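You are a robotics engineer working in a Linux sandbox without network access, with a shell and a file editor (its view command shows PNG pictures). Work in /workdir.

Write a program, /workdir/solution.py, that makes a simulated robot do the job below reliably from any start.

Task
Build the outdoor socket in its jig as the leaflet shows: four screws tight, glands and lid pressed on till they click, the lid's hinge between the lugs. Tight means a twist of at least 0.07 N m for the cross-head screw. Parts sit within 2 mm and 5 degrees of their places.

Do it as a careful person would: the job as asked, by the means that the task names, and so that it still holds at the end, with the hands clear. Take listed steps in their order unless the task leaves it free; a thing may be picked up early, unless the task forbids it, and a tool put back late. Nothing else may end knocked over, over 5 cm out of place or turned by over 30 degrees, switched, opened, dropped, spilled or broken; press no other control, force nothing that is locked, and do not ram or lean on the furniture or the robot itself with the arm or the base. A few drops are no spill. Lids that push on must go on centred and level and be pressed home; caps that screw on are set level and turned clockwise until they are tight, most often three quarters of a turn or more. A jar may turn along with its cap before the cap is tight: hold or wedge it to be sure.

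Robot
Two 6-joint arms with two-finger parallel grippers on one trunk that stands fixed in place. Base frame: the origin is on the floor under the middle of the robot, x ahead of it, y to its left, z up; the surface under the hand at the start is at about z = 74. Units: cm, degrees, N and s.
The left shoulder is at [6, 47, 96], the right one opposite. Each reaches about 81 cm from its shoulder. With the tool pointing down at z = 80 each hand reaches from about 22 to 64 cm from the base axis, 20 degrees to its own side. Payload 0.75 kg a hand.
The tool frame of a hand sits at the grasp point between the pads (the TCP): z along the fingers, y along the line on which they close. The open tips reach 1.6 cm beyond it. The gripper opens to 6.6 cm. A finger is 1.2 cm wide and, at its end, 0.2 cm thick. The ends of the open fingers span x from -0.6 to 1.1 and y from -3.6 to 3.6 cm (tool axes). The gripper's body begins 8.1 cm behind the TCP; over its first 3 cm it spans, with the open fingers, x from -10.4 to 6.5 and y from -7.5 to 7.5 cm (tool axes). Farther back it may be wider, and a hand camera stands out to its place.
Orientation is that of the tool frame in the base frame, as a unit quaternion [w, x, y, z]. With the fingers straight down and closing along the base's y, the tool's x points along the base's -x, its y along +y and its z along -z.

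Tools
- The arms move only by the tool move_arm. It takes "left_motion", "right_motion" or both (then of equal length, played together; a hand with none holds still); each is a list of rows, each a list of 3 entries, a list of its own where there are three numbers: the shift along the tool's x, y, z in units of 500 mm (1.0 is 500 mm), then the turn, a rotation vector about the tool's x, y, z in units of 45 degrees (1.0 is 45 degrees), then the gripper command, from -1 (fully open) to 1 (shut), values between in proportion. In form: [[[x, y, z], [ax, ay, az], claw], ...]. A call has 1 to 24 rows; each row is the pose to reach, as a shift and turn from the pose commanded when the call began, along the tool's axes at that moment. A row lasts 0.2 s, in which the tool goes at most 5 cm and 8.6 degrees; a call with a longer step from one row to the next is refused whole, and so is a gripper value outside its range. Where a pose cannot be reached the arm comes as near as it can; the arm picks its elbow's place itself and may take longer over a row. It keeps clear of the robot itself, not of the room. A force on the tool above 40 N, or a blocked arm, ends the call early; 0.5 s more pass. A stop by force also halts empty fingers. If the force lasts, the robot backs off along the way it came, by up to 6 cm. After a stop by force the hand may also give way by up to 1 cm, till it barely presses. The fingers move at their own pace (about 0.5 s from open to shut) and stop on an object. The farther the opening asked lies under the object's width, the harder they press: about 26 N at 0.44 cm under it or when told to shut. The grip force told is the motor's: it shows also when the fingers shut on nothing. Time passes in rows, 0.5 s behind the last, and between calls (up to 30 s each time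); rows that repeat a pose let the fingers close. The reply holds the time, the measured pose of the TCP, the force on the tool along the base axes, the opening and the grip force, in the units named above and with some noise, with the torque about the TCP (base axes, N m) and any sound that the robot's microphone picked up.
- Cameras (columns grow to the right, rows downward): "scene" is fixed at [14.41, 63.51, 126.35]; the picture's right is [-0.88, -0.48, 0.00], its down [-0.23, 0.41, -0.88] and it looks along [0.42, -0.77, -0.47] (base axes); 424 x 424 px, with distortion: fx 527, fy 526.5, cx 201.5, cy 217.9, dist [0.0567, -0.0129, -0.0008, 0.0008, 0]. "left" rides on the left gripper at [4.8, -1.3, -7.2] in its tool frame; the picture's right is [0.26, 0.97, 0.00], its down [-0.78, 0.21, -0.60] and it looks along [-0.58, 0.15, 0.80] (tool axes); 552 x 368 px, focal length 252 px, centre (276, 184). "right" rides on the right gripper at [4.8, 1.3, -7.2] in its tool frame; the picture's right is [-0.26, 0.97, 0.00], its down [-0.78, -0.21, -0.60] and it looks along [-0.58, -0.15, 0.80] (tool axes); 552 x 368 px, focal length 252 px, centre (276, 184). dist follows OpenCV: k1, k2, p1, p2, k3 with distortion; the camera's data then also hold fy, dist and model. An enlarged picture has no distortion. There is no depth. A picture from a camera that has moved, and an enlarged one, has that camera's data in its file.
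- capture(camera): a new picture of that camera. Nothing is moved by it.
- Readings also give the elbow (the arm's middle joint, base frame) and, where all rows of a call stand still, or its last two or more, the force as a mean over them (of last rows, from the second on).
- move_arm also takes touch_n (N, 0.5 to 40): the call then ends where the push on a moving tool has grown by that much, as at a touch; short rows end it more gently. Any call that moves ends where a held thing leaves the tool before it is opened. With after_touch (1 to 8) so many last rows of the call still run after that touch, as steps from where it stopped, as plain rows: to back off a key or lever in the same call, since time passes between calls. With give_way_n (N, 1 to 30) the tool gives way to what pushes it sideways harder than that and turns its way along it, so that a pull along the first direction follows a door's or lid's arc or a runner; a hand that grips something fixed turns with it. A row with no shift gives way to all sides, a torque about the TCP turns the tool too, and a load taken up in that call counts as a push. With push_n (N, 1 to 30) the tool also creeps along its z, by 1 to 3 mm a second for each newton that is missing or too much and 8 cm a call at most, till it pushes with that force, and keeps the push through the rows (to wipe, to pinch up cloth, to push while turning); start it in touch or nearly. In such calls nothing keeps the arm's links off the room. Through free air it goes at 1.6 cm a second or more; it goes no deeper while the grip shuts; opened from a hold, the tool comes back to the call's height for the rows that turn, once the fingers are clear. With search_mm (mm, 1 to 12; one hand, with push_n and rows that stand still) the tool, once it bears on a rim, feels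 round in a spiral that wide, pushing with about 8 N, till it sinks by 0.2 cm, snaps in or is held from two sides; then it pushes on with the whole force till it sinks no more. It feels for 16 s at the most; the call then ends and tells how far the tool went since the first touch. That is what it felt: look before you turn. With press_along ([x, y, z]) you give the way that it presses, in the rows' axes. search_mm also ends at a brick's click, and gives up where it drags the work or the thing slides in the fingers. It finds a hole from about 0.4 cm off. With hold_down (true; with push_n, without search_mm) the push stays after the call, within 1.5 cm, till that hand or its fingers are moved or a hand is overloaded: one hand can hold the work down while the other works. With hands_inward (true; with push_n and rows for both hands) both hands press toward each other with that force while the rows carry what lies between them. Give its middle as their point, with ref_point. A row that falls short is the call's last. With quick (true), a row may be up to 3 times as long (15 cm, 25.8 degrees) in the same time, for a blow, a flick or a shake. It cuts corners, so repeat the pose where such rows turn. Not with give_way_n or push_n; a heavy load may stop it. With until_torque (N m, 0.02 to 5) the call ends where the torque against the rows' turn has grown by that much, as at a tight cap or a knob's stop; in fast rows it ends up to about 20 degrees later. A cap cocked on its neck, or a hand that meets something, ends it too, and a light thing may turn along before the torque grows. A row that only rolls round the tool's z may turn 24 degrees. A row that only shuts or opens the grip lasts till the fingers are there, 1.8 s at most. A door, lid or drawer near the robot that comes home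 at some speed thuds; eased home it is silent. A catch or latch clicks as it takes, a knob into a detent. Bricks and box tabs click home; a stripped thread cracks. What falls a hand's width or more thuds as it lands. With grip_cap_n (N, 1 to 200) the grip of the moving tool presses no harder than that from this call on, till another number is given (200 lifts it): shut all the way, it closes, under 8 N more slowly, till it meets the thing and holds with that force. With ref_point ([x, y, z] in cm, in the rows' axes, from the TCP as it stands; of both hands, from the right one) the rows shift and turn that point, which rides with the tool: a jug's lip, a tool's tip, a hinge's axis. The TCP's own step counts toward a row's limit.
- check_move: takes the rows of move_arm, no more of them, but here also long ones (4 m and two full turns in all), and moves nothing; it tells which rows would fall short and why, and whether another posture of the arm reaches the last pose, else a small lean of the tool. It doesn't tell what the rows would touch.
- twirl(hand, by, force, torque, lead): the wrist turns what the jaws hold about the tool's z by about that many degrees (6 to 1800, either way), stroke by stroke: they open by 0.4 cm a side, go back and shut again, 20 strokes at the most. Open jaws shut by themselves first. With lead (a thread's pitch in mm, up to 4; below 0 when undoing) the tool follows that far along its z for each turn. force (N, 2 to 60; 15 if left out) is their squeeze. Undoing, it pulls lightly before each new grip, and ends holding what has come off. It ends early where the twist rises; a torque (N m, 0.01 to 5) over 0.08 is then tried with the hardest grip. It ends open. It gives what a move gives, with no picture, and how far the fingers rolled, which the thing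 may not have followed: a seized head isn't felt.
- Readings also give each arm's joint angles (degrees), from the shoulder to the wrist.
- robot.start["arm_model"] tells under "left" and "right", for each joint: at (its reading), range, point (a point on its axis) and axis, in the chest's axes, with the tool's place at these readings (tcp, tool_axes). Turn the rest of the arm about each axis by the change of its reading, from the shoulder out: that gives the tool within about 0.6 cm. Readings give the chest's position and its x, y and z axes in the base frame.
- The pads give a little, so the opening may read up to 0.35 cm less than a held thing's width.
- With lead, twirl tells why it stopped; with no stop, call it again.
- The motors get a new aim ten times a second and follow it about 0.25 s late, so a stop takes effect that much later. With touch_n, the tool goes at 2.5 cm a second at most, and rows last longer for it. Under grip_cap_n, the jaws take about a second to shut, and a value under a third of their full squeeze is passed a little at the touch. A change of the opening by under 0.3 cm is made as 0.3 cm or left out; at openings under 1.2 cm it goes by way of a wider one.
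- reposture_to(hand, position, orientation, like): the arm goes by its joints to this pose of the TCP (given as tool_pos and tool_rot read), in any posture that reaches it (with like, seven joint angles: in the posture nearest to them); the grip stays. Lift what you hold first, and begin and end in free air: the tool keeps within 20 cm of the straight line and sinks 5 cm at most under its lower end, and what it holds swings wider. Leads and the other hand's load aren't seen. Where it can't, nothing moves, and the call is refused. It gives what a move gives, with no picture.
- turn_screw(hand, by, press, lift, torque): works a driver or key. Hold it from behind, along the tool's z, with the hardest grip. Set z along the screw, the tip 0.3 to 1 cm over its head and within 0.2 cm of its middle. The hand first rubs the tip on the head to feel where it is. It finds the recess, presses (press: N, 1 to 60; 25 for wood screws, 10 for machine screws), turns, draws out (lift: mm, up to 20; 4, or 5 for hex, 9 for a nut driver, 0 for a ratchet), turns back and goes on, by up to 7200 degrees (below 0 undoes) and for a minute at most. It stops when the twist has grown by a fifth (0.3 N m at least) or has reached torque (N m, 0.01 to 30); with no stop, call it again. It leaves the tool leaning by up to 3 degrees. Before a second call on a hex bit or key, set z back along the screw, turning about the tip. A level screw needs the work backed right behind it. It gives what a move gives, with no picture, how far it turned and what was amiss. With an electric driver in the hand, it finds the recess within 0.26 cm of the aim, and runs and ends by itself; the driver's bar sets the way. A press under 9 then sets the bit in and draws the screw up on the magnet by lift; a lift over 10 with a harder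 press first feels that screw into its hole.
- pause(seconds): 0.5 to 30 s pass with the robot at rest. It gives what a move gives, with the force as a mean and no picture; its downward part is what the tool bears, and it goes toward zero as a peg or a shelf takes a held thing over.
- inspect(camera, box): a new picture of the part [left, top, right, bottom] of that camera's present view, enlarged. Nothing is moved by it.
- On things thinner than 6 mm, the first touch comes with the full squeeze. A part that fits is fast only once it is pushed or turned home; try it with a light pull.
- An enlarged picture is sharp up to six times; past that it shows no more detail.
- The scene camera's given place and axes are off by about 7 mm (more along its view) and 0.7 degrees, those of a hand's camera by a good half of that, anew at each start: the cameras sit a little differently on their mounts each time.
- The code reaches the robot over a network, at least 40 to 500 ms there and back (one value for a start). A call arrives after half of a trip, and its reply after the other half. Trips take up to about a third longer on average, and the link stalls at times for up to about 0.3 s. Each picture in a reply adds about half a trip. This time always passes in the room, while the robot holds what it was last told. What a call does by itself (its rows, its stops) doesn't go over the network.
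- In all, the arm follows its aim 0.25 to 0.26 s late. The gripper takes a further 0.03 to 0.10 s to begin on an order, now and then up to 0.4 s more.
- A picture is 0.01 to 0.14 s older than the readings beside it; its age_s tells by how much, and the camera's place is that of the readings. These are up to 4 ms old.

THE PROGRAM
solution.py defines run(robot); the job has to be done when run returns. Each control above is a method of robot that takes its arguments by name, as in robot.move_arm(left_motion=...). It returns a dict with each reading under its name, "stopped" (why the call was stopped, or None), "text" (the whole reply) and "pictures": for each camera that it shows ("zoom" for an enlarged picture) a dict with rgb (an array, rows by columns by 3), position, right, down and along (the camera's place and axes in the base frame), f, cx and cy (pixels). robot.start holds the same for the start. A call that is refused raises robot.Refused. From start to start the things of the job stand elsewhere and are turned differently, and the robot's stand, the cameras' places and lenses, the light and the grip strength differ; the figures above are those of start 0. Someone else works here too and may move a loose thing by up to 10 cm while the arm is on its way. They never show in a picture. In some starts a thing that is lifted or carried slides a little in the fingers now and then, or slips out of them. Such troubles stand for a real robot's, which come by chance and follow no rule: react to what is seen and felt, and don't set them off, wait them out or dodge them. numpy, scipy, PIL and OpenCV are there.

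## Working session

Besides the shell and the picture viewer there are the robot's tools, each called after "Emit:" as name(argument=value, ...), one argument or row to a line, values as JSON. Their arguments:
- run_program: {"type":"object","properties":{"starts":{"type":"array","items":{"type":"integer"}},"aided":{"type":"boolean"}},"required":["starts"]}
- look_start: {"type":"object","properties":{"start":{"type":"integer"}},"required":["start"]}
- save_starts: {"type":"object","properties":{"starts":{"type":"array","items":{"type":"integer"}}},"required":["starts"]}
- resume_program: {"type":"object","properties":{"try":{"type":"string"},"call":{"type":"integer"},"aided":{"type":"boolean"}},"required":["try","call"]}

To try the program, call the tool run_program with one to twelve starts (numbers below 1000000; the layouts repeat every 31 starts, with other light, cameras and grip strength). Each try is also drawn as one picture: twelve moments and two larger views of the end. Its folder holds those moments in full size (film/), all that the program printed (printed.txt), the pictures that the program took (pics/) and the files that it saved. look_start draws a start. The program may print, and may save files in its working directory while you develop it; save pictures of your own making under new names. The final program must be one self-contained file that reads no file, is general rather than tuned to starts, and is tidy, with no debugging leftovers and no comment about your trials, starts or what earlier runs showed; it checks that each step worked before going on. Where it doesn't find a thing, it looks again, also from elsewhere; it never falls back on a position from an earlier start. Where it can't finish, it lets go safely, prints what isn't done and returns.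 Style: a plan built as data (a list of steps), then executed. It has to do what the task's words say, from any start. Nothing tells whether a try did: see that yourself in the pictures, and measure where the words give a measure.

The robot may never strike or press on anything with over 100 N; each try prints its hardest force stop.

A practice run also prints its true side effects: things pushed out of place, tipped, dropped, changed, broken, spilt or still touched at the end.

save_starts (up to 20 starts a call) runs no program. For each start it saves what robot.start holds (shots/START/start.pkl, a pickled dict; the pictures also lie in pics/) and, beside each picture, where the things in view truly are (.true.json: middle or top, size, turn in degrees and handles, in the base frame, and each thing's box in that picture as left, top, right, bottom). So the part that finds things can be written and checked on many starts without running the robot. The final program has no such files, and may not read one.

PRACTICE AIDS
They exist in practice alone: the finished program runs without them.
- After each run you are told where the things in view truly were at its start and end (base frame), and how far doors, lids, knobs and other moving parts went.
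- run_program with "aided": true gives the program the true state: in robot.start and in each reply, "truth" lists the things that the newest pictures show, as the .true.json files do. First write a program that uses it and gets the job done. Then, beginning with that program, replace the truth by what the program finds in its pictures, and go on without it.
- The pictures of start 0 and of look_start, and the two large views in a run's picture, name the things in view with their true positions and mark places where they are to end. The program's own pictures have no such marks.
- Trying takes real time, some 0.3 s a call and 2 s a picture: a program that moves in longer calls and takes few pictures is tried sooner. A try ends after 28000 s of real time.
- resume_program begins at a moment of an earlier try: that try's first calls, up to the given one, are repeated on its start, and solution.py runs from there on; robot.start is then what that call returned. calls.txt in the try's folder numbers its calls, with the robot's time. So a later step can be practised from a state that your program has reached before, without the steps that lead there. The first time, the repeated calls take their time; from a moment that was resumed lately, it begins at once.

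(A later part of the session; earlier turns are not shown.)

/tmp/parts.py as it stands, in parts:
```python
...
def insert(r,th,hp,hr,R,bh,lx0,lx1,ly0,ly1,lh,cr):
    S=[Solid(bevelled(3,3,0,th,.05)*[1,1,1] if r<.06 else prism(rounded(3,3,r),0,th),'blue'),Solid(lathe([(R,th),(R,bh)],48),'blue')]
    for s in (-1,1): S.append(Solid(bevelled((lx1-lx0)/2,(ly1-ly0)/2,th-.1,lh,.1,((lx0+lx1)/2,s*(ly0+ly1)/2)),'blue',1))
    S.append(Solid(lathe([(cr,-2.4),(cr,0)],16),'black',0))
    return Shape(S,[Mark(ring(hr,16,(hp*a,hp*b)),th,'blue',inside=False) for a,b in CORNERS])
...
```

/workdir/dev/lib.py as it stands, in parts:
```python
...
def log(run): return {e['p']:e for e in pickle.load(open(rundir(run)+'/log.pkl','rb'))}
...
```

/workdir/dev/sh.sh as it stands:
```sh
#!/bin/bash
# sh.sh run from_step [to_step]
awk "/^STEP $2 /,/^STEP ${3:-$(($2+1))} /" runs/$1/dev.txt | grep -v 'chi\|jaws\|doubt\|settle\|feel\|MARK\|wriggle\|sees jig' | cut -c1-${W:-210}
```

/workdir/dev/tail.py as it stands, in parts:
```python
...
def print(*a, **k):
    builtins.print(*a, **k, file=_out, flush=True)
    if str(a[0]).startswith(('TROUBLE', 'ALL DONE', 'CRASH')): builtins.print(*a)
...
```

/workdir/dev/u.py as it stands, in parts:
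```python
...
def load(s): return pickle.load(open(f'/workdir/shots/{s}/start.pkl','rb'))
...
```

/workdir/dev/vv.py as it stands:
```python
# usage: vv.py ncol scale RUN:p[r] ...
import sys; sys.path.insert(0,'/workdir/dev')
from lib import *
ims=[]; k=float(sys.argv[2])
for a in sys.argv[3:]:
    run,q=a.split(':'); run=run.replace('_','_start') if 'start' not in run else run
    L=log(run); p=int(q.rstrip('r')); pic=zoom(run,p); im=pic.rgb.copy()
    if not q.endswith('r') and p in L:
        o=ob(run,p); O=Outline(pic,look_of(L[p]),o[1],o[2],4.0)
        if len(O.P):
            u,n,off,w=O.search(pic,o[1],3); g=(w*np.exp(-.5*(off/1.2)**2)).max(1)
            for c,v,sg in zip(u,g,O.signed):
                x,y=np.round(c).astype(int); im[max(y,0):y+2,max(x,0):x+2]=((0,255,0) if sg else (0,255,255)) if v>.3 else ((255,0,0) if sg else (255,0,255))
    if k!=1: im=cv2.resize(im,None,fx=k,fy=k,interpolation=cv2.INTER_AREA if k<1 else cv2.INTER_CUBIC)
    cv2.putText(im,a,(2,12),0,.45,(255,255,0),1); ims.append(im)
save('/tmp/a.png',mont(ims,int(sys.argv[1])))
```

View /tmp/a.png

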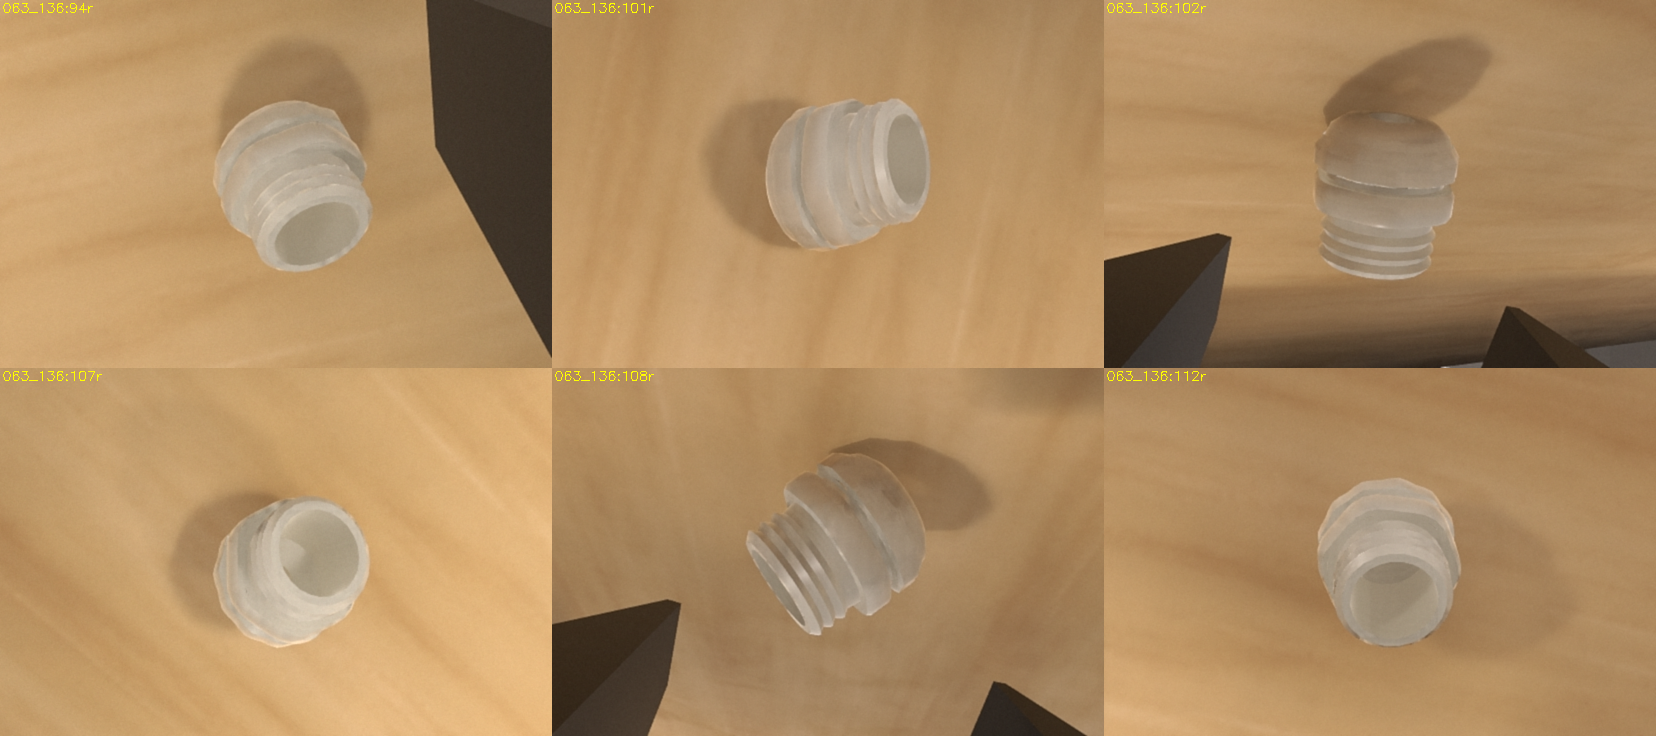

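```bash
cd /workdir; export OMP_NUM_THREADS=1 OPENBLAS_NUM_THREADS=1; cat > dev/t_rests.py <<'E'
import sys; sys.path.insert(0,'/workdir/dev')
from lib import *
for d in sorted(glob.glob('/workdir/runs/%s_*'%sys.argv[1])):
    LL=pickle.load(open(d+'/log.pkl','rb')); last={}; print(d[-8:])
    for e in LL:
        for t in e['truth'] or []:
            if not any(w in t['name'] for w in ('gland','strip','insert','socket box','socket lid','cross-head','large gasket')) or 'peg' in t['name']: continue
            tilt=t.get('tilt') or 0
            if tilt<8: continue
            if t['name'].split()[-1] not in e['name'] and not('screw' in t['name'] and 'screw' in e['name']): continue
            if e['reach']<1.25: continue
            key=(t['name'],round(t['centre'][0]),round(t['centre'][1]),round(tilt/4))
            if key not in last and not (abs(t['centre'][2]-77.3)<.15 and abs(tilt-90)<3):
                last[key]=1; print('   p%d'%e['p'],t['name'][-12:],t['centre'],tilt)
E
python3 dev/t_rests.py 063 | awk '/^start/{print; n=0; next} n++<12'
```

```text
start136
   p94  cable gland [30.4, -10.8, 75.3] 136
   p621  cable gland [32.6, -12.7, 75.3] 135
   p785  cable gland [28.1, -8.9, 75.2] 91
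   p791  cable gland [29.4, -3.4, 75.2] 91
   p810 large gasket [33.4, 2.1, 74.1] 180
   p815 large gasket [34.0, 2.2, 74.1] 180
   p823 large gasket [50.4, -5.0, 80.5] 180
   p897 s-head screw [50.3, -12.7, 74.3] 81
start137
   p126 ocket insert [36.2, 39.8, 76.0] 175
   p135 ocket insert [29.4, 5.8, 76.0] 175
   p140 ocket insert [28.9, -1.2, 76.6] 68
   p192 ocket insert [49.1, -3.9, 83.1] 56
   p262 s-head screw [52.8, -7.3, 81.4] 17
   p304 s-head screw [52.8, -2.5, 81.3] 24
   p308 s-head screw [52.7, -7.3, 81.5] 69
   p316 s-head screw [52.6, -2.9, 81.3] 20
   p319 s-head screw [52.5, -2.9, 81.3] 24
   p331 s-head screw [52.8, -3.6, 81.6] 31
   p336 s-head screw [52.5, -3.8, 82.4] 16
   p336 s-head screw [55.6, -5.7, 75.7] 81
start138
   p83  cable gland [37.3, -27.3, 76.5] 69
   p161 s-head screw [38.4, -18.0, 75.6] 81
   p167 s-head screw [29.4, -3.5, 74.3] 81
start139
   p103  cable gland [36.2, -12.2, 75.2] 91
   p109  cable gland [28.5, -2.6, 75.2] 91
   p140 large gasket [42.2, 11.8, 74.8] 13
start140
   p35 e socket box [40.6, 18.4, 76.5] 180
   p47 e socket box [28.8, -0.6, 77.0] 90
   p52 e socket box [28.9, 8.7, 77.0] 90
   p201  cable gland [23.3, -6.9, 75.2] 69
start141
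   p34 e socket box [29.0, 4.2, 76.5] 180
   p39 e socket box [28.9, 3.1, 77.0] 90
   p60 rminal strip [51.1, -3.6, 77.9] 86
start142
   p84  cable gland [37.3, -3.4, 75.2] 180
   p92  cable gland [29.5, -0.8, 75.2] 180
start143
   p69  cable gland [49.6, -37.9, 75.2] 180
start144
   p32 e socket box [30.1, 15.8, 76.5] 180
start145
   p74  cable gland [29.4, -39.1, 1.2] 69
start146
   p93  cable gland [37.7, -18.9, 75.2] 180
   p127  cable gland [-5.5, -19.3, 5.7] 91
start147
   p39 rminal strip [33.7, 1.8, 74.8] 90
   p45 rminal strip [40.2, -1.6, 74.8] 90
   p177 s-head screw [52.1, -13.7, 74.3] 81
   p185 s-head screw [33.2, -0.7, 74.3] 81
```

```bash
cd /workdir; export OMP_NUM_THREADS=1 OPENBLAS_NUM_THREADS=1; cat dev/t_rec2.py; W=170 dev/sh.sh 063_start142 7 | grep -v "reach 1.4" | head -70
```

```text
# re-rank all recover() hypotheses logged in runs
import sys; sys.path.insert(0,'/workdir/dev')
from lib import *
for run in sys.argv[1:]:
    try: L=pickle.load(open(rundir(run)+'/log.pkl','rb'))
    except Exception: continue
    b=bench(run); by={}
    for e in L:
        if len(e['guesses'])>3 and abs(e['reach']-1-0.3*next((t.radius for t in b.things if t.name==e['name']),0))<1e-3: by.setdefault(e['p'],[]).append(e)
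    for p,es in by.items():
        if os.environ.get('ONLY','') not in es[0]['name']: continue
        pic=zoom(run,p); out=[]
        for e in es:
            arm=stand_at(b,e); t=next(t for t in b.things if t.name==e['name']); t.hold([])
            b.around=lambda *a:[(shape_of(n),T) for n,T in e['others']]
            f=b.match(arm,pic,t,e['guesses'],e['reach'],e['prior']); out.append('%.2f n%3d e%4.0f'%(f.score,f.count,f.evidence))
        print(run,p,e['name'],' | '.join(out))
STEP 7 press in the left gland
[281] plan ('left gland', (False,), 'right', 30, array([0.02, 0.13, 0.6 ]), 'n', array([29.,  0.]), 8, array([ 0.  ,  0.5 , -0.87]), False)
  [286 p79] r sees stand 0.89 n536 reach 1.3 d [-0.1  -0.03 -0.02] [ 0.1 -0.4 -0.4]
  [287 p80] r sees left gland 0.95 n228 reach 0.7 d [-0.05 -0.01  0.01] [0.6 0.4 0.8]
  [289 p81] r sees left gland 0.95 n241 reach 0.4 d [ 0.03 -0.01 -0.02] [ 0.3  0.3 -0. ]
  [295 p82] r sees left gland 0.84 n273 reach 0.3 d [0.01 0.02 0.01] [0.9 0.1 0.8]
[295] pick (True, 2.14, array([ 0.02,  0.07, -0.05,  0.98,  0.15,  0.75]))
DROP left gland [36.   -6.89 81.66]
trouble in 7 press in the left gland : dropped left gland
[305] plan ('left gland', (False,), 'left', 52, array([-0.  ,  0.4 ,  0.75]), 'n', array([29.13,  0.22]), 150, array([-0.3 , -0.53, -0.79]), False)
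  [312 p85] l sees left gland 0.69 n164 reach 1.8 d [0.23 0.68 0.22] [-4.5 -4.   0.4]
[312] pick (False, 3.5, None)
[312] plan ('left gland', (False,), 'right', 0, array([-0.  ,  0.  ,  0.75]), 'n', array([29.,  0.]), 90, array([-0.01,  0.06, -1.  ]), False)
  [319 p86] r sees left gland 0.88 n234 reach 1.3 d [-0.25 -0.64 -0.07] [ 3.9 -0.7 -0.4]
  [321 p87] r sees left gland 0.84 n325 reach 0.3 d [-0.   -0.   -0.05] [ 0.2  0.8 -0.1]
  [323 p88] r sees left gland 0.84 n326 reach 0.4 d [ 0.01 -0.03  0.02] [-0.1 -0.6 -0.2]
  [328 p89] r sees left gland 0.78 n268 reach 0.3 d [ 0.02 -0.05 -0.03] [ 1.3  1.6 -2.2]
[328] pick (True, 2.19, array([-0.03,  0.05,  0.07,  1.85, -0.91,  2.05]))
  [331 p90] r sees left gland 0.83 n253 reach 0.2 d [ 0.   -0.   -0.01] [ 0.2  0.2 -0.2]
  [344 p91] r sees left gland 0.86 n252 reach 1.1 d [-0.11  0.04 -0.1 ] [-1.  -3.3  3.4]
[344] plan ('left gland', (False,), 'left', 52, array([-0.01,  0.4 ,  0.75]), 'n', array([29.22,  6.13]), 120, array([-0.52, -0.34, -0.78]), False)
  [352 p92] l sees left gland 0.73 n158 reach 2.1 d [0.28 0.58 0.01] [-4.9  3.3  1.1]
  [354 p93] l sees left gland 0.30 n205 reach 1.1 d [-0.    0.06  0.64] [3.  1.  0.2]
[354] pick (False, 3.5, None)
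[354] plan ('left gland', (False,), 'right', 44, array([-0.  , -0.41,  0.72]), 'n', array([29.  ,  5.75]), 180, array([ 0.  ,  0.67, -0.74]), False)
  [362 p94] r sees left gland 0.70 n204 reach 1.3 d [-0.11 -0.7  -0.12] [ 8.6 -0.5 -1.4]
  [364 p95] r sees left gland 0.37 n274 reach 0.4 d [ 0.02  0.3  -0.03] [-1.7  0.6  0.2]
[364] pick (False, 3.5, None)
[364] plan ('left gland', (False,), 'left', 52, array([-0.01,  0.41,  0.74]), 'n', array([29.22,  6.13]), 120, array([-0.5 , -0.3 , -0.81]), False)
  [371 p96] l sees left gland 0.71 n159 reach 2.1 d [-0.07  0.61  0.28] [-7.2 -0.  -3.1]
[371] pick (False, 3.5, None)
[371] plan ('left gland', (False,), 'right', 44, array([-0.  , -0.41,  0.73]), 'n', array([29.  ,  5.75]), 180, array([ 0.01,  0.68, -0.73]), False)
  [378 p97] r sees left gland 0.64 n197 reach 1.3 d [-0.01 -0.56 -0.21] [ 7.3  0.7 -1.6]
  [380 p98] r sees left gland 0.33 n272 reach 0.4 d [-0.02  0.34 -0.05] [-1.7  0.5 -0. ]
[380] pick (False, 3.5, None)
[380] plan ('left gland', (False,), 'left', 52, array([-0.  ,  0.4 ,  0.74]), 'n', array([29.  ,  0.25]), 180, array([ 0.  , -0.59, -0.81]), False)
  [387 p99] l sees left gland 0.71 n162 reach 2.0 d [0.04 0.61 0.14] [-7.  -0.3  1.4]
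[387] pick (False, 3.5, None)
[387] plan ('left gland', (False,), 'right', 44, array([-0.  , -0.41,  0.73]), 'n', array([29.  ,  5.75]), 180, array([ 0.01,  0.68, -0.73]), False)
  [394 p100] r sees left gland 0.62 n203 reach 1.3 d [-0.07 -0.56 -0.15] [ 7.5  0.3 -1.5]
[394] pick (False, 3.5, None)
[400] plan ('left gland', (False,), 'left', 30, array([-0.1 , -0.08,  0.6 ]), 'F', array([49.86, -1.17]), -128, array([ 0.  , -0.87, -0.5 ]), True)
  [408 p103] l sees left gland 0.62 n245 reach 1.7 d [0.09 0.19 0.22] [-4.  -0.1 -0.2]
[408] pick (False, 2.99, None)
[413] plan ('left gland', (False,), 'left', 30, array([-0.1 , -0.08,  0.6 ]), 'F', array([49.86, -1.17]), -128, array([-0.  , -0.87, -0.5 ]), True)
  [417 p106] l sees left gland 0.60 n233 reach 1.7 d [ 0.06 -0.11  0.13] [ 1.6 -7.1  1.9]
[417] pick (False, 2.99, None)
[422] plan ('left gland', (False,), 'left', 52, array([-0.01,  0.4 ,  0.76]), 'n', array([29.13,  0.22]), 150, array([-0.28, -0.56, -0.78]), False)
  [427 p109] l sees left gland 0.72 n155 reach 2.0 d [0.22 0.07 0.22] [-4.8  2.6 -3.7]
  [429 p110] l sees left gland 0.47 n200 reach 1.1 d [ 0.   -0.07  0.  ] [0.8 0.5 0.1]
[429] pick (False, 3.5, None)
[429] plan ('left gland', (False,), 'right', 44, array([-0.  , -0.41,  0.72]), 'n', array([29.  ,  5.75]), 180, array([ 0.01,  0.67, -0.74]), False)
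  [437 p111] r sees left gland 0.66 n197 reach 1.3 d [-0.14 -0.46 -0.17] [ 8.2  0.4 -2.2]
  [439 p112] r sees left gland 0.32 n269 reach 0.4 d [-0.06  0.31 -0.06] [-1.3  0.4 -0. ]
[439] pick (False, 3.5, None)
[439] plan ('left gland', (False,), 'left', 52, array([-0.  ,  0.4 ,  0.74]), 'n', array([29.  ,  0.26]), 180, array([ 0.01, -0.6 , -0.8 ]), False)
  [446 p113] l sees left gland 0.70 n163 reach 2.0 d [0.13 0.53 0.13] [-6.3 -0.2  2.2]
[446] pick (False, 3.5, None)
[446] plan ('left gland', (False,), 'right', 44, array([-0.  , -0.41,  0.73]), 'n', array([29.  ,  5.75]), 180, array([ 0.01,  0.68, -0.73]), False)
  [453 p114] r sees left gland 0.64 n198 reach 1.3 d [-0.18 -0.5  -0.14] [ 7.3  0.2 -1.7]
  [455 p115] r sees left gland 0.32 n270 reach 0.4 d [ 0.    0.33 -0.08] [-1.4  0.4  0. ]
[455] pick (False, 3.5, None)
TROUBLE in 7 press in the left gland : could not get hold of the left gland
[455] plan ('left gland', (False,), 'left', 52, array([-0.  ,  0.4 ,  0.74]), 'n', array([29.  ,  0.25]), 180, array([ 0.01, -0.59, -0.81]), False)
  [462 p116] l sees left gland 0.70 n160 reach 2.0 d [0.22 0.5  0.08] [-7.2 -1.1 -3.2]
[462] pick (False, 3.5, None)
[462] plan ('left gland', (False,), 'right', 44, array([-0.  , -0.41,  0.73]), 'n', array([29.  ,  5.75]), 180, array([ 0.  ,  0.68, -0.73]), False)
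  [469 p117] r sees left gland 0.58 n197 reach 1.3 d [-0.15 -0.44 -0.03] [7.6 1.  2.7]
[469] pick (False, 3.5, None)
[475] plan ('left gland', (False,), 'left', 37, array([-0.1 , -0.08,  0.72]), 'F', array([49.86, -1.17]), -128, array([ 0. , -0.8, -0.6]), True)
```

```bash
cd /workdir; export OMP_NUM_THREADS=1 OPENBLAS_NUM_THREADS=1; python3 dev/vv.py 4 0.8 063_142:84 063_142:85 063_142:86 063_142:89 063_142:91 063_142:92 063_142:94 063_142:95 063_142:103 063_143:69 063_146:93 063_138:83
```

```text
(no output)
```

View /tmp/a.png

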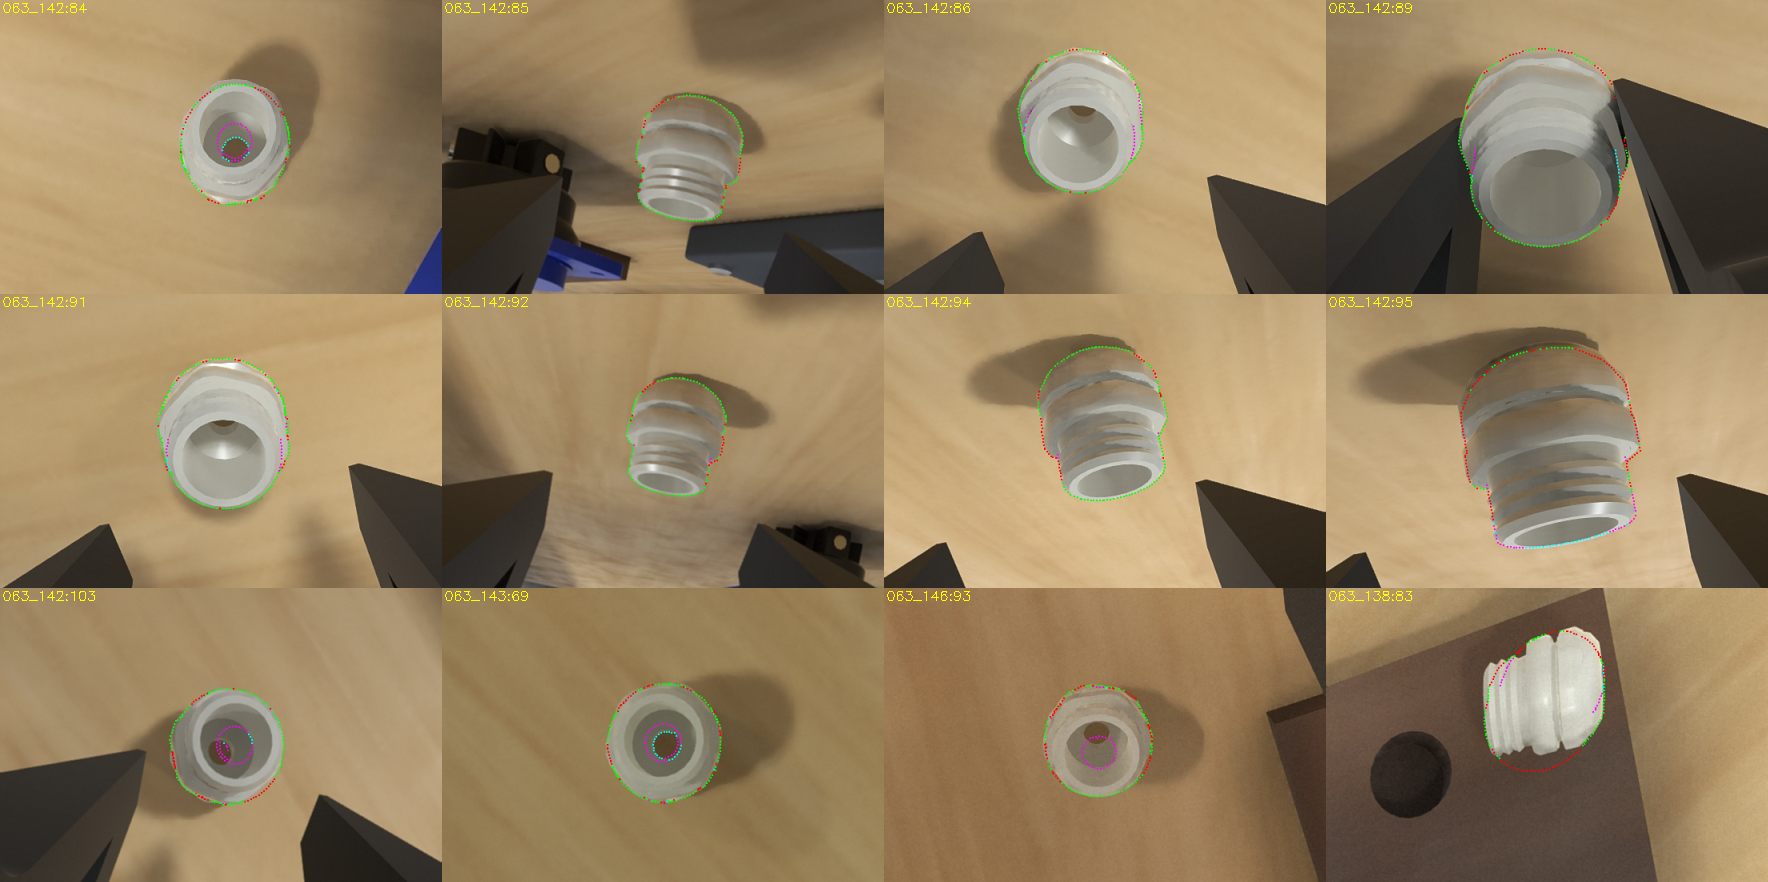

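```bash
cd /workdir; for s in 145 146; do W=170 dev/sh.sh 063_start$s 7 | grep -v "reach 1.4" | head -42; done; grep -h "DROP\|slipped" runs/063_*/dev.txt | grep -v "^trouble" | cut -c1-100
```

```text
STEP 7 press in the left gland
[223] plan ('left gland', (False,), 'left', 51, array([-0.03, -0.13,  0.84]), 'n', array([50.8 , -1.81]), -165, array([-0.  , -0.63, -0.78]), True)
  [231 p66] l sees stand 0.80 n376 reach 2.0 d [0.67 0.18 0.11] [-0.3 -0.2  0.7]
  [232 p67] l sees left gland 0.97 n172 reach 1.2 d [-0.02 -0.03  0.02] [-0.8  0.1 -0.2]
  [234 p68] l sees left gland 0.96 n178 reach 0.9 d [-0.04 -0.05  0.  ] [-0.4 -0.   0.4]
  [236 p69] l sees left gland 0.91 n180 reach 0.9 d [ 0.03 -0.01 -0.  ] [-0.4  0.1  0.2]
  [238 p70] l sees left gland 0.96 n179 reach 0.9 d [-0.01 -0.03 -0.01] [-0.2 -0.1  0.2]
  [244 p71] l sees left gland 0.77 n232 reach 0.3 d [ 0.05 -0.09  0.04] [-0.3 -1.7  0.8]
[244] pick (True, 2.16, array([ 0.  , -0.1 ,  0.04, -0.82, -1.57,  0.66]))
DROP left gland [ 44.18 -10.32  86.02]
  [247]  heard: thud, thud
trouble in 7 press in the left gland : dropped left gland
TROUBLE in 7 press in the left gland : could not find the left gland
[462] plan ('left gland', (False,), 'left', 0, array([ 0.  , -0.15,  0.6 ]), 'F', array([31.93, -0.25]), 165, array([ 0.02, -0.02, -1.  ]), False)
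  [467 p220] l sees left gland 0.26 n210 reach 1.3 d [-0.26 -1.02  0.63] [-0.7  0.2  1.2]
[467] pick (False, 3.5, None)
[558] plan ('left gland', (False,), 'left', 0, array([ 0.  , -0.15,  0.6 ]), 'F', array([31.93, -0.25]), 165, array([ 0.02, -0.02, -1.  ]), False)
  [563 p283] l sees left gland 0.16 n127 reach 1.3 d [-0.95 -0.67  0.12] [ 6.6  1.5 -1.6]
[563] pick (False, 3.5, None)
[594] plan None
[594] plan None
[594] plan None
[594] plan None
  [599 p304] r sees electric driver 0.92 n306 reach 1.5 d [ 0.4  -0.06 -0.11] [-0.1 -1.4  1.3]
  [601 p305] r sees electric driver 0.95 n283 reach 0.6 d [ 0.03 -0.09  0.01] [-0.1 -0.2 -0.4]
  [603 p306] r sees electric driver 0.96 n290 reach 0.6 d [ 0.03  0.03 -0.02] [-0.  -0.  -0.1]
  [608 p307] r sees electric driver 0.92 n431 reach 0.6 d [0.06 0.07 0.05] [ 0.3 -0.2  0.4]
TROUBLE in 7 press in the left gland : there is no room to move the left gland to
  [611 p308] r sees hole in the tool block 0.96 n67 reach 1.6 d [ 0.22  0.01 -0.01] [-0.   0.1  0. ]
  [612 p309] r sees electric driver 0.91 n432 reach 0.2 d [-0.  0.  0.] [0. 0. 0.]
  [613 p310] r sees hole in the tool block 0.97 n69 reach 0.4 d [-0.01 -0.01 -0.07] [-0.  0.  0.]
  line up [-0.19 -0.09  1.62] [-0.2 -0.1 -0.1]
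  [615 p311] r sees electric driver 0.88 n434 reach 0.2 d [-0.01 -0.    0.  ] [-0.  0.  0.]
  [616 p312] r sees hole in the tool block 0.97 n66 reach 0.4 d [ 0.05  0.02 -0.02] [-0.   0.1  0. ]
  line up [ 0.04  0.04 -0.01] [ 0.  -0.3 -0.2]
TROUBLE in 7 press in the left gland : could not find the left gland
[849] plan ('left gland', (False,), 'left', 0, array([-0.  , -0.14,  0.28]), 'F', array([31.93, -0.25]), 165, array([ 0.02, -0.02, -1.  ]), False)
  [854 p462] l sees left gland 0.21 n201 reach 1.3 d [ 0.43  0.76 -0.73] [0.4 0.2 1.5]
[854] pick (False, 3.4, None)
TROUBLE in 7 press in the left gland : could not find the left gland
[1028] plan ('left gland', (False,), 'left', 15, array([ 0.18, -0.14,  0.27]), 'F', array([31.93, -0.25]), 120, array([ 0.49, -0.17, -0.86]), False)
  [1033 p582] l sees left gland 0.15 n192 reach 1.2 d [-0.22 -0.47 -0.  ] [ 1.7  0.8 -2. ]
STEP 7 press in the left gland
[325] plan ('left gland', (False,), 'right', 30, array([ 0.1 , -0.08,  0.6 ]), 'F', array([29., -3.]), 143, array([-0.13,  0.48, -0.87]), False)
  [331 p88] r sees stand 0.77 n405 reach 1.3 d [ 0.13 -0.01 -0.08] [0.4 0.5 0.4]
  [332 p89] r sees left gland 0.93 n332 reach 0.7 d [-0.05 -0.02  0.01] [-0.   1.7  0.1]
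  [334 p90] r sees left gland 0.92 n408 reach 0.3 d [0. 0. 0.] [-0.5  0.7 -0.1]
  [340 p91] r sees left gland 0.85 n321 reach 0.3 d [ 0.01 -0.01  0.01] [-0.9 -0.2  0. ]
[340] pick (True, 2.14, array([ 0.06, -0.06,  0.08, -1.09,  0.04,  0.29]))
DROP left gland [ 40.16 -16.22  79.49]
trouble in 7 press in the left gland : dropped left gland
[349] plan ('left gland', (False,), 'right', 52, array([-0.  , -0.4 ,  0.75]), 'n', array([29.13, -3.22]), -150, array([-0.3 ,  0.53, -0.79]), False)
  [354 p94] r sees left gland 0.46 n178 reach 1.3 d [ 0.28  1.01 -0.4 ] [ 2.  -1.2  1.5]
[354] pick (False, 3.47, None)
[360] plan ('left gland', (False,), 'right', 30, array([-0.  , -0.13,  0.6 ]), 'n', array([29., -3.]), -165, array([-0.13,  0.48, -0.87]), False)
  [366 p97] r sees left gland 0.55 n260 reach 1.3 d [-0.02  0.04  0.34] [-4.6 -4.2  1.4]
[366] pick (False, 2.99, None)
[373] plan ('left gland', (False,), 'right', 37, array([ 0.1 , -0.08,  0.6 ]), 'F', array([29., -3.]), 158, array([-0.3 ,  0.52, -0.8 ]), False)
  [377 p101] r sees left gland 0.60 n269 reach 1.2 d [0.06 0.02 0.  ] [-5.6  2.4 -3.6]
[377] pick (False, 2.99, None)
[383] plan ('left gland', (False,), 'right', 52, array([ 0.01, -0.4 ,  0.74]), 'n', array([35.  , -0.25]), 180, array([-0.02,  0.59, -0.81]), False)
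  [387 p105] r sees left gland 0.53 n190 reach 1.3 d [ 0.1   0.2  -0.09] [ 4.8 -1.4 -0.3]
[387] pick (False, 3.47, None)
[393] plan ('left gland', (False,), 'right', 52, array([-0.01, -0.4 ,  0.74]), 'n', array([29.13, -3.22]), -150, array([-0.27,  0.53, -0.81]), False)
  [398 p108] r sees left gland 0.39 n188 reach 1.3 d [ 0.13  0.21 -0.01] [ 0.6  3.  -1.3]
[398] pick (False, 3.47, None)
[404] plan ('left gland', (False,), 'right', 37, array([ 0.11, -0.07,  0.6 ]), 'n', array([29., -3.]), 135, array([-0.16,  0.58, -0.8 ]), False)
  [410 p111] r sees left gland 0.49 n231 reach 1.3 d [0.   0.01 0.33] [ 1.8 -3.1  1.2]
[410] pick (False, 2.99, None)
[417] plan ('left gland', (False,), 'right', 44, array([ 0.1 , -0.08,  0.6 ]), 'n', array([29., -3.]), 158, array([-0.35,  0.6 , -0.72]), False)
  [422 p115] r sees left gland 0.46 n225 reach 1.3 d [0.02 0.04 0.32] [2.5 1.  3.2]
[422] pick (False, 2.99, None)
[428] plan ('left gland', (False,), 'right', 44, array([ 0.41, -0.  ,  0.72]), 'n', array([29.13,  2.78]), 120, array([-0.35,  0.58, -0.74]), False)
  [433 p118] r sees left gland 0.67 n197 reach 1.3 d [-0.09 -0.    0.11] [-1.7 -7.7  0.1]
  [435 p119] r sees left gland 0.62 n285 reach 0.4 d [-0.01 -0.01  0.02] [-1.2 -2.7  0.1]
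  [437 p120] r sees left gland 0.64 n281 reach 0.4 d [ 0.21 -0.06 -0.02] [0.3 1.6 0.1]
  [446 p121] r sees left gland 0.51 n267 reach 0.3 d [ 0.06 -0.11 -0.02] [2.4 4.8 1.7]
  [446 p121] r sees left gland 0.52 n261 reach 0.8 d [-0.41  0.08  0.12] [ 3.6  4.6 -2.9]
[446] pick (True, 2.2, array([-0.16, -0.  , -0.15, -0.43, -0.13, -0.43]))
  [448] STOPPED stopped in row 13 (right hand): the held thing left the tool; the commanded pose is now the measured one
TROUBLE in 7 press in the left gland : the left gland slipped out of the fingers
  [449]  heard: thud
[474] plan ('left gland', (False,), 'left', 0, array([ 0.05, -0.15,  0.58]), 'n', array([31.93, -0.25]), 165, array([ 0.04, -0.02, -1.  ]), False)
[479] pick (False, 3.67, None)
DROP box [44.03 -2.51 91.3 ]
DROP terminal strip [42.53  1.6  84.59]
DROP left gland [35.66 -8.   82.01]
TROUBLE in 8 lay the gasket on the box : the gasket slipped out of the fingers
DROP gasket [33.73  2.78 77.2 ]
TROUBLE in 8 lay the gasket on the box : the gasket slipped out of the fingers
DROP screw 2 [ 48.29 -15.89  86.14]
DROP terminal strip [46.26 -1.78 84.66]
DROP gasket [29.84 -0.88 81.  ]
DROP insert [47.65  4.05 87.3 ]
TROUBLE in 9 set the insert on the gasket : the insert slipped out of the fingers
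DROP screw 2 [52.34 -6.88 88.2 ]
DROP terminal strip [32.2  -0.56 76.78]
DROP left gland [ 41.51 -18.11  82.33]
TROUBLE in 8 lay the gasket on the box : the gasket slipped out of the fingers
DROP screw 2 [ 37.58 -18.63  81.63]
DROP screw 3 [ 37.14 -22.22  82.84]
DROP terminal strip [35.28  0.15 75.16]
TROUBLE in 4 lay the terminal strip into the box : the terminal strip slipped out of the fingers
DROP right gland [ 31.21 -36.74  89.2 ]
DROP left gland [28.11 -5.36 85.52]
DROP gasket [42.49 11.23 78.27]
DROP insert [ 50.57 -15.26  86.67]
DROP box [37.95  1.77 82.38]
DROP left gland [30.01 -3.87 81.96]
TROUBLE in 8 lay the gasket on the box : the gasket slipped out of the fingers
DROP gasket [39.9   8.6  80.91]
DROP insert [29.76 -7.14 83.54]
DROP lid [32.28  2.12 81.32]
DROP box [45.74  1.61 87.19]
DROP terminal strip [49.84 -5.97 87.9 ]
DROP box [40.2   8.84 77.49]
DROP left gland [36.   -6.89 81.66]
DROP terminal strip [35.2   5.91 77.18]
DROP right gland [ 45.2  -37.9   84.16]
DROP box [42.02  3.59 86.49]
DROP box [40.41  0.57 84.79]
DROP left gland [ 44.18 -10.32  86.02]
DROP box [34.59  3.11 78.16]
DROP terminal strip [37.82 -0.78 81.81]
DROP left gland [ 40.16 -16.22  79.49]
TROUBLE in 7 press in the left gland : the left gland slipped out of the fingers
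DROP terminal strip [32.46  3.14 84.17]
DROP right gland [ 42.82 -29.67  79.24]
DROP gasket [29.6  -0.58 78.47]
DROP insert [62.21  1.52 78.75]
DROP screw 1 [ 46.8  -11.98  86.05]
DROP lid [28.82  2.54 79.37]
```

```bash
cd /workdir; W=190 dev/sh.sh 063_start137 9 | head -130
```

```text
STEP 9 set the insert on the gasket
[452] plan ('insert', (False,), 'left', 44, array([-0.  ,  0.  ,  0.75]), 'F', array([50.23, -4.68]), 0, array([ 0.65, -0.24, -0.72]), True)
  [460 p113] l sees insert 0.91 n779 reach 1.3 d [0.05 0.19 0.06] [ 0.8 -0.   0.2]
  [462 p114] l sees insert 0.94 n842 reach 0.4 d [0.02 0.01 0.02] [ 0.2 -0.1 -0. ]
  [464 p115] l sees insert 0.94 n856 reach 0.4 d [-0.01  0.01  0.01] [ 0.1 -0.1 -0.1]
  [469 p116] l sees insert 0.93 n641 reach 0.3 d [-0.02  0.01 -0.01] [ 0.7 -0.2  1.2]
[469] pick (True, 4.45, array([-0.03, -0.01, -0.15, -0.14,  0.57,  1.41]))
DROP insert [47.65  4.05 87.3 ]
  [473]  heard: thud
trouble in 9 set the insert on the gasket : dropped insert
  [497 p126] l sees insert 0.59 n546 reach 2.3 d [ 0.86  3.36 -2.02] [-0.6  4.5 -2.9]
  [497 p126] l sees insert 0.28 n554 reach 2.3 d [ 0.98  3.42 -0.88] [ 2.7 -1.4  4.1]
  [497 p126] l sees insert 0.28 n549 reach 2.3 d [ 0.84  3.58 -1.07] [ 2.2 -0.6  4.6]
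  [497 p126] l sees insert 0.27 n362 reach 2.3 d [0.17 0.99 1.33] [ 1.4 -2.   2.6]
  [497 p126] l sees insert 0.22 n554 reach 2.3 d [ 0.72  3.54 -1.12] [ 2.9 -2.6  0.5]
  [497 p126] l sees insert 0.92 n441 reach 2.3 d [ 0.88  3.32 -0.16] [-0.9  4.5 -2.9]
[497] plan ('insert', (False,), 'left', 0, array([-0.08,  0.  ,  1.14]), 'n', array([29.03,  5.9 ]), -117, array([ 0.02, -0.07, -1.  ]), False)
  [501 p127] l sees insert 0.97 n585 reach 1.5 d [ 0.09 -0.15 -0.11] [-0.2  0.5  0.3]
  [503 p128] l sees insert 0.96 n672 reach 0.6 d [0.02 0.01 0.  ] [ 0.  -0.1 -0. ]
  [505 p129] l sees insert 0.97 n680 reach 0.6 d [-0.01 -0.   -0.01] [-0.1  0.1 -0.1]
  [507 p130] l sees insert 0.96 n669 reach 0.6 d [ 0.04 -0.    0.01] [ 0.  -0.1  0. ]
  [509 p131] l sees insert 0.97 n685 reach 0.6 d [-0.03  0.01  0.01] [-0.   0.1 -0.1]
  [520 p132] l sees insert 0.91 n579 reach 0.3 d [-0.03  0.04  0.02] [ 0.5  0.3 -0.1]
[520] pick (True, 5.8, array([ 0.04,  0.09, -0.14, -0.59,  0.07, -0.16]))
  [523 p133] l sees insert 0.93 n582 reach 0.2 d [-0. -0.  0.] [ 0.  0. -0.]
  [534 p134] l sees insert 0.93 n580 reach 1.1 d [-0.02  0.12 -0.27] [ 4.8  1.  -0.3]
[534] plan ('insert', (False,), 'left', 44, array([-0.41,  0.  , -0.58]), 'F', array([28.65, -0.6 ]), 60, array([-0.43, -0.75, -0.5 ]), False)
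  [539 p135] l sees insert 0.95 n517 reach 1.6 d [0.1  0.02 0.05] [ 0.2  0.4 -0.1]
  [541 p136] l sees insert 0.95 n636 reach 0.6 d [-0.01  0.02 -0.01] [ 0.  0. -0.]
  [547 p137] l sees insert 0.89 n550 reach 0.3 d [ 0.01  0.02 -0.02] [ 0.2 -0.6  0.1]
[547] pick (True, 4.9, array([ 0.04,  0.01,  0.09, -0.65,  0.28, -0.32]))
  [551 p138] l sees insert 0.66 n553 reach 0.2 d [ 0.01  0.   -0.  ] [0. 0. 0.]
  [551 p138] l sees insert 0.66 n553 reach 0.8 d [ 0.01  0.   -0.  ] [0. 0. 0.]
  [563 p139] l sees insert 0.68 n563 reach 1.2 d [-0.17 -0.48 -0.12] [-3.1  2.4 -0.9]
[563] plan ('insert', (False,), 'right', 44, array([0.  , 0.  , 0.75]), 'F', array([34.97,  0.1 ]), -75, array([-0.06,  0.69, -0.72]), False)
  [570 p140] r sees insert 0.91 n690 reach 1.3 d [-0.08 -0.11  0.03] [ 0.4 -0.2 -0.3]
  [572 p141] r sees insert 0.88 n803 reach 0.4 d [-0.02 -0.01 -0.03] [-0.1  0.1  0.2]
  [579 p142] r sees insert 0.90 n604 reach 0.3 d [0.14 0.13 0.  ] [-0.2 -0.2 -0.2]
[579] pick (True, 4.39, array([ 0.03, -0.02, -0.12, -0.55,  0.23, -0.  ]))
  [583 p143] r sees insert 0.92 n612 reach 0.2 d [ 0. -0. -0.] [ 0.1  0.  -0. ]
  [594 p144] r sees insert 0.93 n649 reach 1.1 d [ 0.   -0.03 -0.02] [0. 0. 0.]
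[594] plan ('insert', (False,), 'right', 15, array([0.  , 0.  , 0.75]), 'F', array([50.23, -4.68]), 0, array([ 0.22,  0.13, -0.97]), True)
  [599 p145] r sees insert 0.92 n624 reach 1.3 d [ 0.01 -0.01 -0.02] [ 0.2  0.1 -0.1]
  [601 p146] r sees insert 0.90 n741 reach 0.3 d [-0.03 -0.01 -0.01] [0.2 0.1 0.1]
  [603 p147] r sees insert 0.89 n752 reach 0.3 d [ 0.02 -0.01 -0.01] [ 0.2 -0.1 -0. ]
  [605 p148] r sees insert 0.89 n746 reach 0.3 d [-0.  0.  0.] [0.2 0.  0.1]
  [607 p149] r sees insert 0.90 n758 reach 0.4 d [0.01 0.01 0.02] [-0.   0.1 -0. ]
  [616 p150] r sees insert 0.90 n648 reach 0.3 d [-0.01  0.01 -0.01] [ 0.   0.1 -0.2]
[616] pick (True, 4.43, array([-0.  , -0.  ,  0.01, -0.22,  0.26, -0.26]))
  [620 p151] r sees insert 0.87 n658 reach 0.2 d [0.01 0.   0.01] [ 0.   0.2 -0. ]
  line up [-0.2   0.15  1.51] [ 0.5  0.5 -0.2]
  [623 p153] r sees insert 0.91 n649 reach 0.2 d [-0.   -0.   -0.01] [ 0. -0.  0.]
  line up [-0.11  0.03 -0.21] [-0.1  0.2 -0.1]
  [625 p155] r sees insert 0.90 n648 reach 0.2 d [0. 0. 0.] [ 0. -0. -0.]
  line up [-0.11  0.02  2.27] [-0.1  0.2 -0.1]
  [633 p157] r sees insert 0.88 n654 reach 0.2 d [-0.02  0.01  0.07] [ 0.6  1.  -0.1]
  line up [-0.29  0.71  0.62] [1.4 0.7 0.5]
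  [641 p159] r sees insert 0.89 n650 reach 0.2 d [-0.02  0.    0.03] [ 0.3  0.8 -0.2]
  line up [-0.25  0.57  0.6 ] [0.8 0.6 0.3]
  [649 p161] r sees insert 0.91 n644 reach 0.2 d [-0.02 -0.    0.  ] [ 0.1  0.8 -0.2]
  line up [-0.11  0.48  0.58] [0.6 0.2 0.2]
  [657 p163] r sees insert 0.92 n648 reach 0.2 d [-0.01 -0.   -0.  ] [-0.   0.4 -0.2]
  line up [-0.07  0.46  0.59] [ 0.5 -0.   0.2]
  [665 p165] r sees insert 0.84 n654 reach 0.2 d [0.09 0.03 0.07] [-0.7 -2.2 -1.3]
  line up [ 0.05 -0.22 -0.85] [-1.4 -1.5 -1.1]
TROUBLE in 9 set the insert on the gasket : the insert cannot be lined up
  [676 p167] r sees insert 0.93 n738 reach 0.6 d [ 0.38 -0.37  0.07] [-17.7 -19.5  -0. ]
TROUBLE in 9 set the insert on the gasket : the right arm does not reach where it should
  [679 p168] r sees insert 0.93 n801 reach 0.6 d [-0.  0.  0.] [ 0.  -0.1  0. ]
  [683 p169] r sees insert 0.91 n801 reach 0.2 d [ 0. -0. -0.] [ 0.  -0.1  0.1]
  [694 p170] r sees insert 0.93 n726 reach 1.1 d [ 0.02 -0.05 -0.07] [ 0.1  0.3 -0.2]
[694] plan ('insert', (False,), 'right', 22, array([0.  , 0.  , 0.75]), 'F', array([50.23, -4.68]), 0, array([ 0.37,  0.07, -0.93]), True)
  [698 p171] r sees insert 0.94 n662 reach 1.3 d [0.01 0.   0.  ] [ 0.2 -0.3  0.2]
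  [700 p172] r sees insert 0.94 n830 reach 0.4 d [ 0.01  0.02 -0.02] [ 0.1 -0.  -0. ]
  [706 p173] r sees insert 0.92 n690 reach 0.3 d [-0.01 -0.02  0.02] [ 0.1  0.2 -0.6]
[706] pick (True, 4.39, array([-0.07,  0.01, -0.06,  0.69, -0.05, -0.53]))
  [711 p174] r sees insert 0.88 n689 reach 0.2 d [-0.   -0.01  0.01] [-0.1  0.1  0. ]
  line up [-0.03 -0.28  0.99] [-0.3  0.6 -0.2]
  [714 p176] r sees insert 0.87 n690 reach 0.2 d [0. 0. 0.] [-0.  0.  0.]
  line up [-0.15  0.09 -0.08] [-0.   0.2  0.1]
  [716 p178] r sees insert 0.88 n689 reach 0.2 d [-0. -0. -0.] [0. 0. 0.]
  line up [-0.16  0.09  2.39] [-0.   0.2  0.1]
  [724 p180] r sees insert 0.55 n711 reach 0.2 d [ 0.09 -0.03  0.18] [-0.2 -6.6 -1.2]
  [724 p180] r sees insert 0.81 n768 reach 0.8 d [ 0.13 -0.02  0.13] [ -1.1 -11.5  -1.3]
  line up [ 0.55 -0.04 -0.25] [ -1.  -11.   -1.2]
  [732 p182] r sees insert 0.86 n798 reach 0.2 d [-0.03 -0.01  0.03] [-0.2  2.5  0.3]
  line up [-0.33  0.42  0.59] [0.1 2.2 0.5]
  [740 p184] r sees insert 0.83 n710 reach 0.2 d [-0.07  0.    0.02] [-0.   4.3  0.2]
  line up [-0.31 -0.37 -0.24] [-0.6  4.8 -0.1]
  [748 p186] r sees insert 0.87 n692 reach 0.2 d [-0.08 -0.01  0.01] [-0.2  4.8  0.3]
  line up [-0.3   0.39  0.53] [0.4 4.3 0.3]
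  [756 p188] r sees insert 0.88 n683 reach 0.2 d [-0.04 -0.    0.  ] [-0.1  2.3 -0.2]
  line up [ 0.   -0.34 -0.4 ] [-0.3  2.2 -0.3]
TROUBLE in 9 set the insert on the gasket : the insert cannot be lined up
  [763] STOPPED stopped in row 9 (right hand): the held thing left the tool; the commanded pose is now the measured one
TROUBLE in 9 set the insert on the gasket : the insert slipped out of the fingers
  [769 p192] r sees insert 0.24 n551 reach 2.3 d [ 2.15 -0.02 -1.  ] [ 3.1 -1.  -0.5]
  [769 p192] r sees insert 0.30 n281 reach 2.3 d [ 1.94 -2.37 -0.29] [ 2.4 -1.  -1.4]
  [769 p192] r sees insert 0.39 n201 reach 2.3 d [ 1.7  -1.16 -3.1 ] [2.2 0.6 0.9]
  [769 p192] r sees insert 0.39 n141 reach 2.3 d [ 0.95 -1.6  -1.85] [-2.4  1.2 -2.4]
  [769 p192] r sees insert 0.24 n215 reach 2.3 d [ 0.8  -2.18 -0.27] [-0.6  0.2  4.9]
  [769 p192] r sees insert 0.23 n464 reach 2.3 d [ 2.15 -0.04  0.8 ] [ 3.3 -0.8 -0.4]
  [769 p192] r sees insert 0.55 n352 reach 2.3 d [ 1.95 -1.81 -2.08] [-20.7  12.4  -6.9]
  [769 p192] r sees insert 0.83 n367 reach 2.3 d [ 1.72 -0.92 -2.38] [-91.8  20.2  -4.6]
  [769 p192] r sees insert 0.83 n369 reach 2.3 d [ 1.51 -1.94 -2.22] [3.  4.  1.1]
  [769 p192] r sees insert 0.59 n327 reach 2.3 d [ 1.27 -1.96 -2.26] [-22.9 -32.4  -9.1]
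  [769 p192] r sees insert 0.58 n353 reach 2.3 d [ 1.48 -3.04  0.73] [-2.4  4.9  1.4]
  [769 p192] r sees insert 0.25 n539 reach 2.3 d [ 2.22 -0.33  1.75] [-5.1  4.5  1.4]
[769] plan ('insert', (False,), 'left', 44, array([-0.  ,  0.  ,  0.75]), 'F', array([50.23, -4.68]), 0, array([ 0.6 , -0.35, -0.72]), True)
  [777 p193] l sees insert 0.84 n702 reach 1.6 d [-0.02  0.05  0.13] [-0.4  0.3 -0.3]
  [779 p194] l sees insert 0.83 n870 reach 0.5 d [ 0.05  0.06 -0.04] [ 0.1 -0.1  0.1]
[792] pick (False, 5.83, None)
[792] plan ('insert', (False,), 'left', 36, array([0.  , 0.  , 0.75]), 'F', array([50.23, -4.68]), 0, array([ 0.51, -0.29, -0.81]), True)
  [796 p195] l sees insert 0.26 n681 reach 1.5 d [ 1.32 -0.19 -0.34] [-5.  -0.5  2. ]
[796] pick (False, 5.83, None)
  [858 p219] r sees insert 0.86 n621 reach 2.3 d [-5.68 -1.7   2.32] [-0.1 -0.1 -0.2]
  [858 p219] r sees insert 0.87 n45 reach 2.3 d [-2.05 -0.12 -1.55] [-78.9 -27.6  -3.3]
  [858 p219] r sees insert 0.85 n47 reach 2.3 d [-2.19 -0.33 -1.14] [ 2.  -0.4 -4.6]
  [858 p219] r sees insert 0.89 n42 reach 2.3 d [-3.01 -0.67 -1.8 ] [   0.2 -141.7   -0.3]
  [858 p219] r sees insert 0.90 n43 reach 2.3 d [-1.91 -0.44 -1.5 ] [0.2 1.  0.2]
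  [858 p219] r sees insert 0.57 n34 reach 2.3 d [-1.8   0.43 -0.84] [ 0.4 -3.  -5.6]
[858] plan ('insert', (False,), 'right', 15, array([-0.  , -0.  ,  0.75]), 'F', array([50.23, -4.68]), 0, array([ 0.24,  0.09, -0.97]), True)
  [863 p220] r sees insert 0.84 n662 reach 1.2 d [-0.07 -0.06  0.07] [-0.1  0.4  0.1]
  [865 p221] r sees insert 0.80 n809 reach 0.3 d [-0.01  0.01 -0.01] [-0.1  0.  -0. ]
  [870 p222] r sees insert 0.87 n689 reach 0.3 d [0.   0.01 0.02] [0.  0.3 0.1]
[870] pick (True, 4.43, array([-0.04, -0.  ,  0.1 ,  0.01,  0.3 ,  0.28]))
  [873 p223] r sees insert 0.89 n690 reach 0.2 d [-0. -0. -0.] [ 0.   0.1 -0. ]
  line up [-0.12  0.08  1.28] [-0.3  0.4  0.1]
  [876 p225] r sees insert 0.88 n690 reach 0.2 d [-0. -0. -0.] [-0. -0.  0.]
  line up [-0.03  0.04  0.04] [0.1 0.1 0.1]
```

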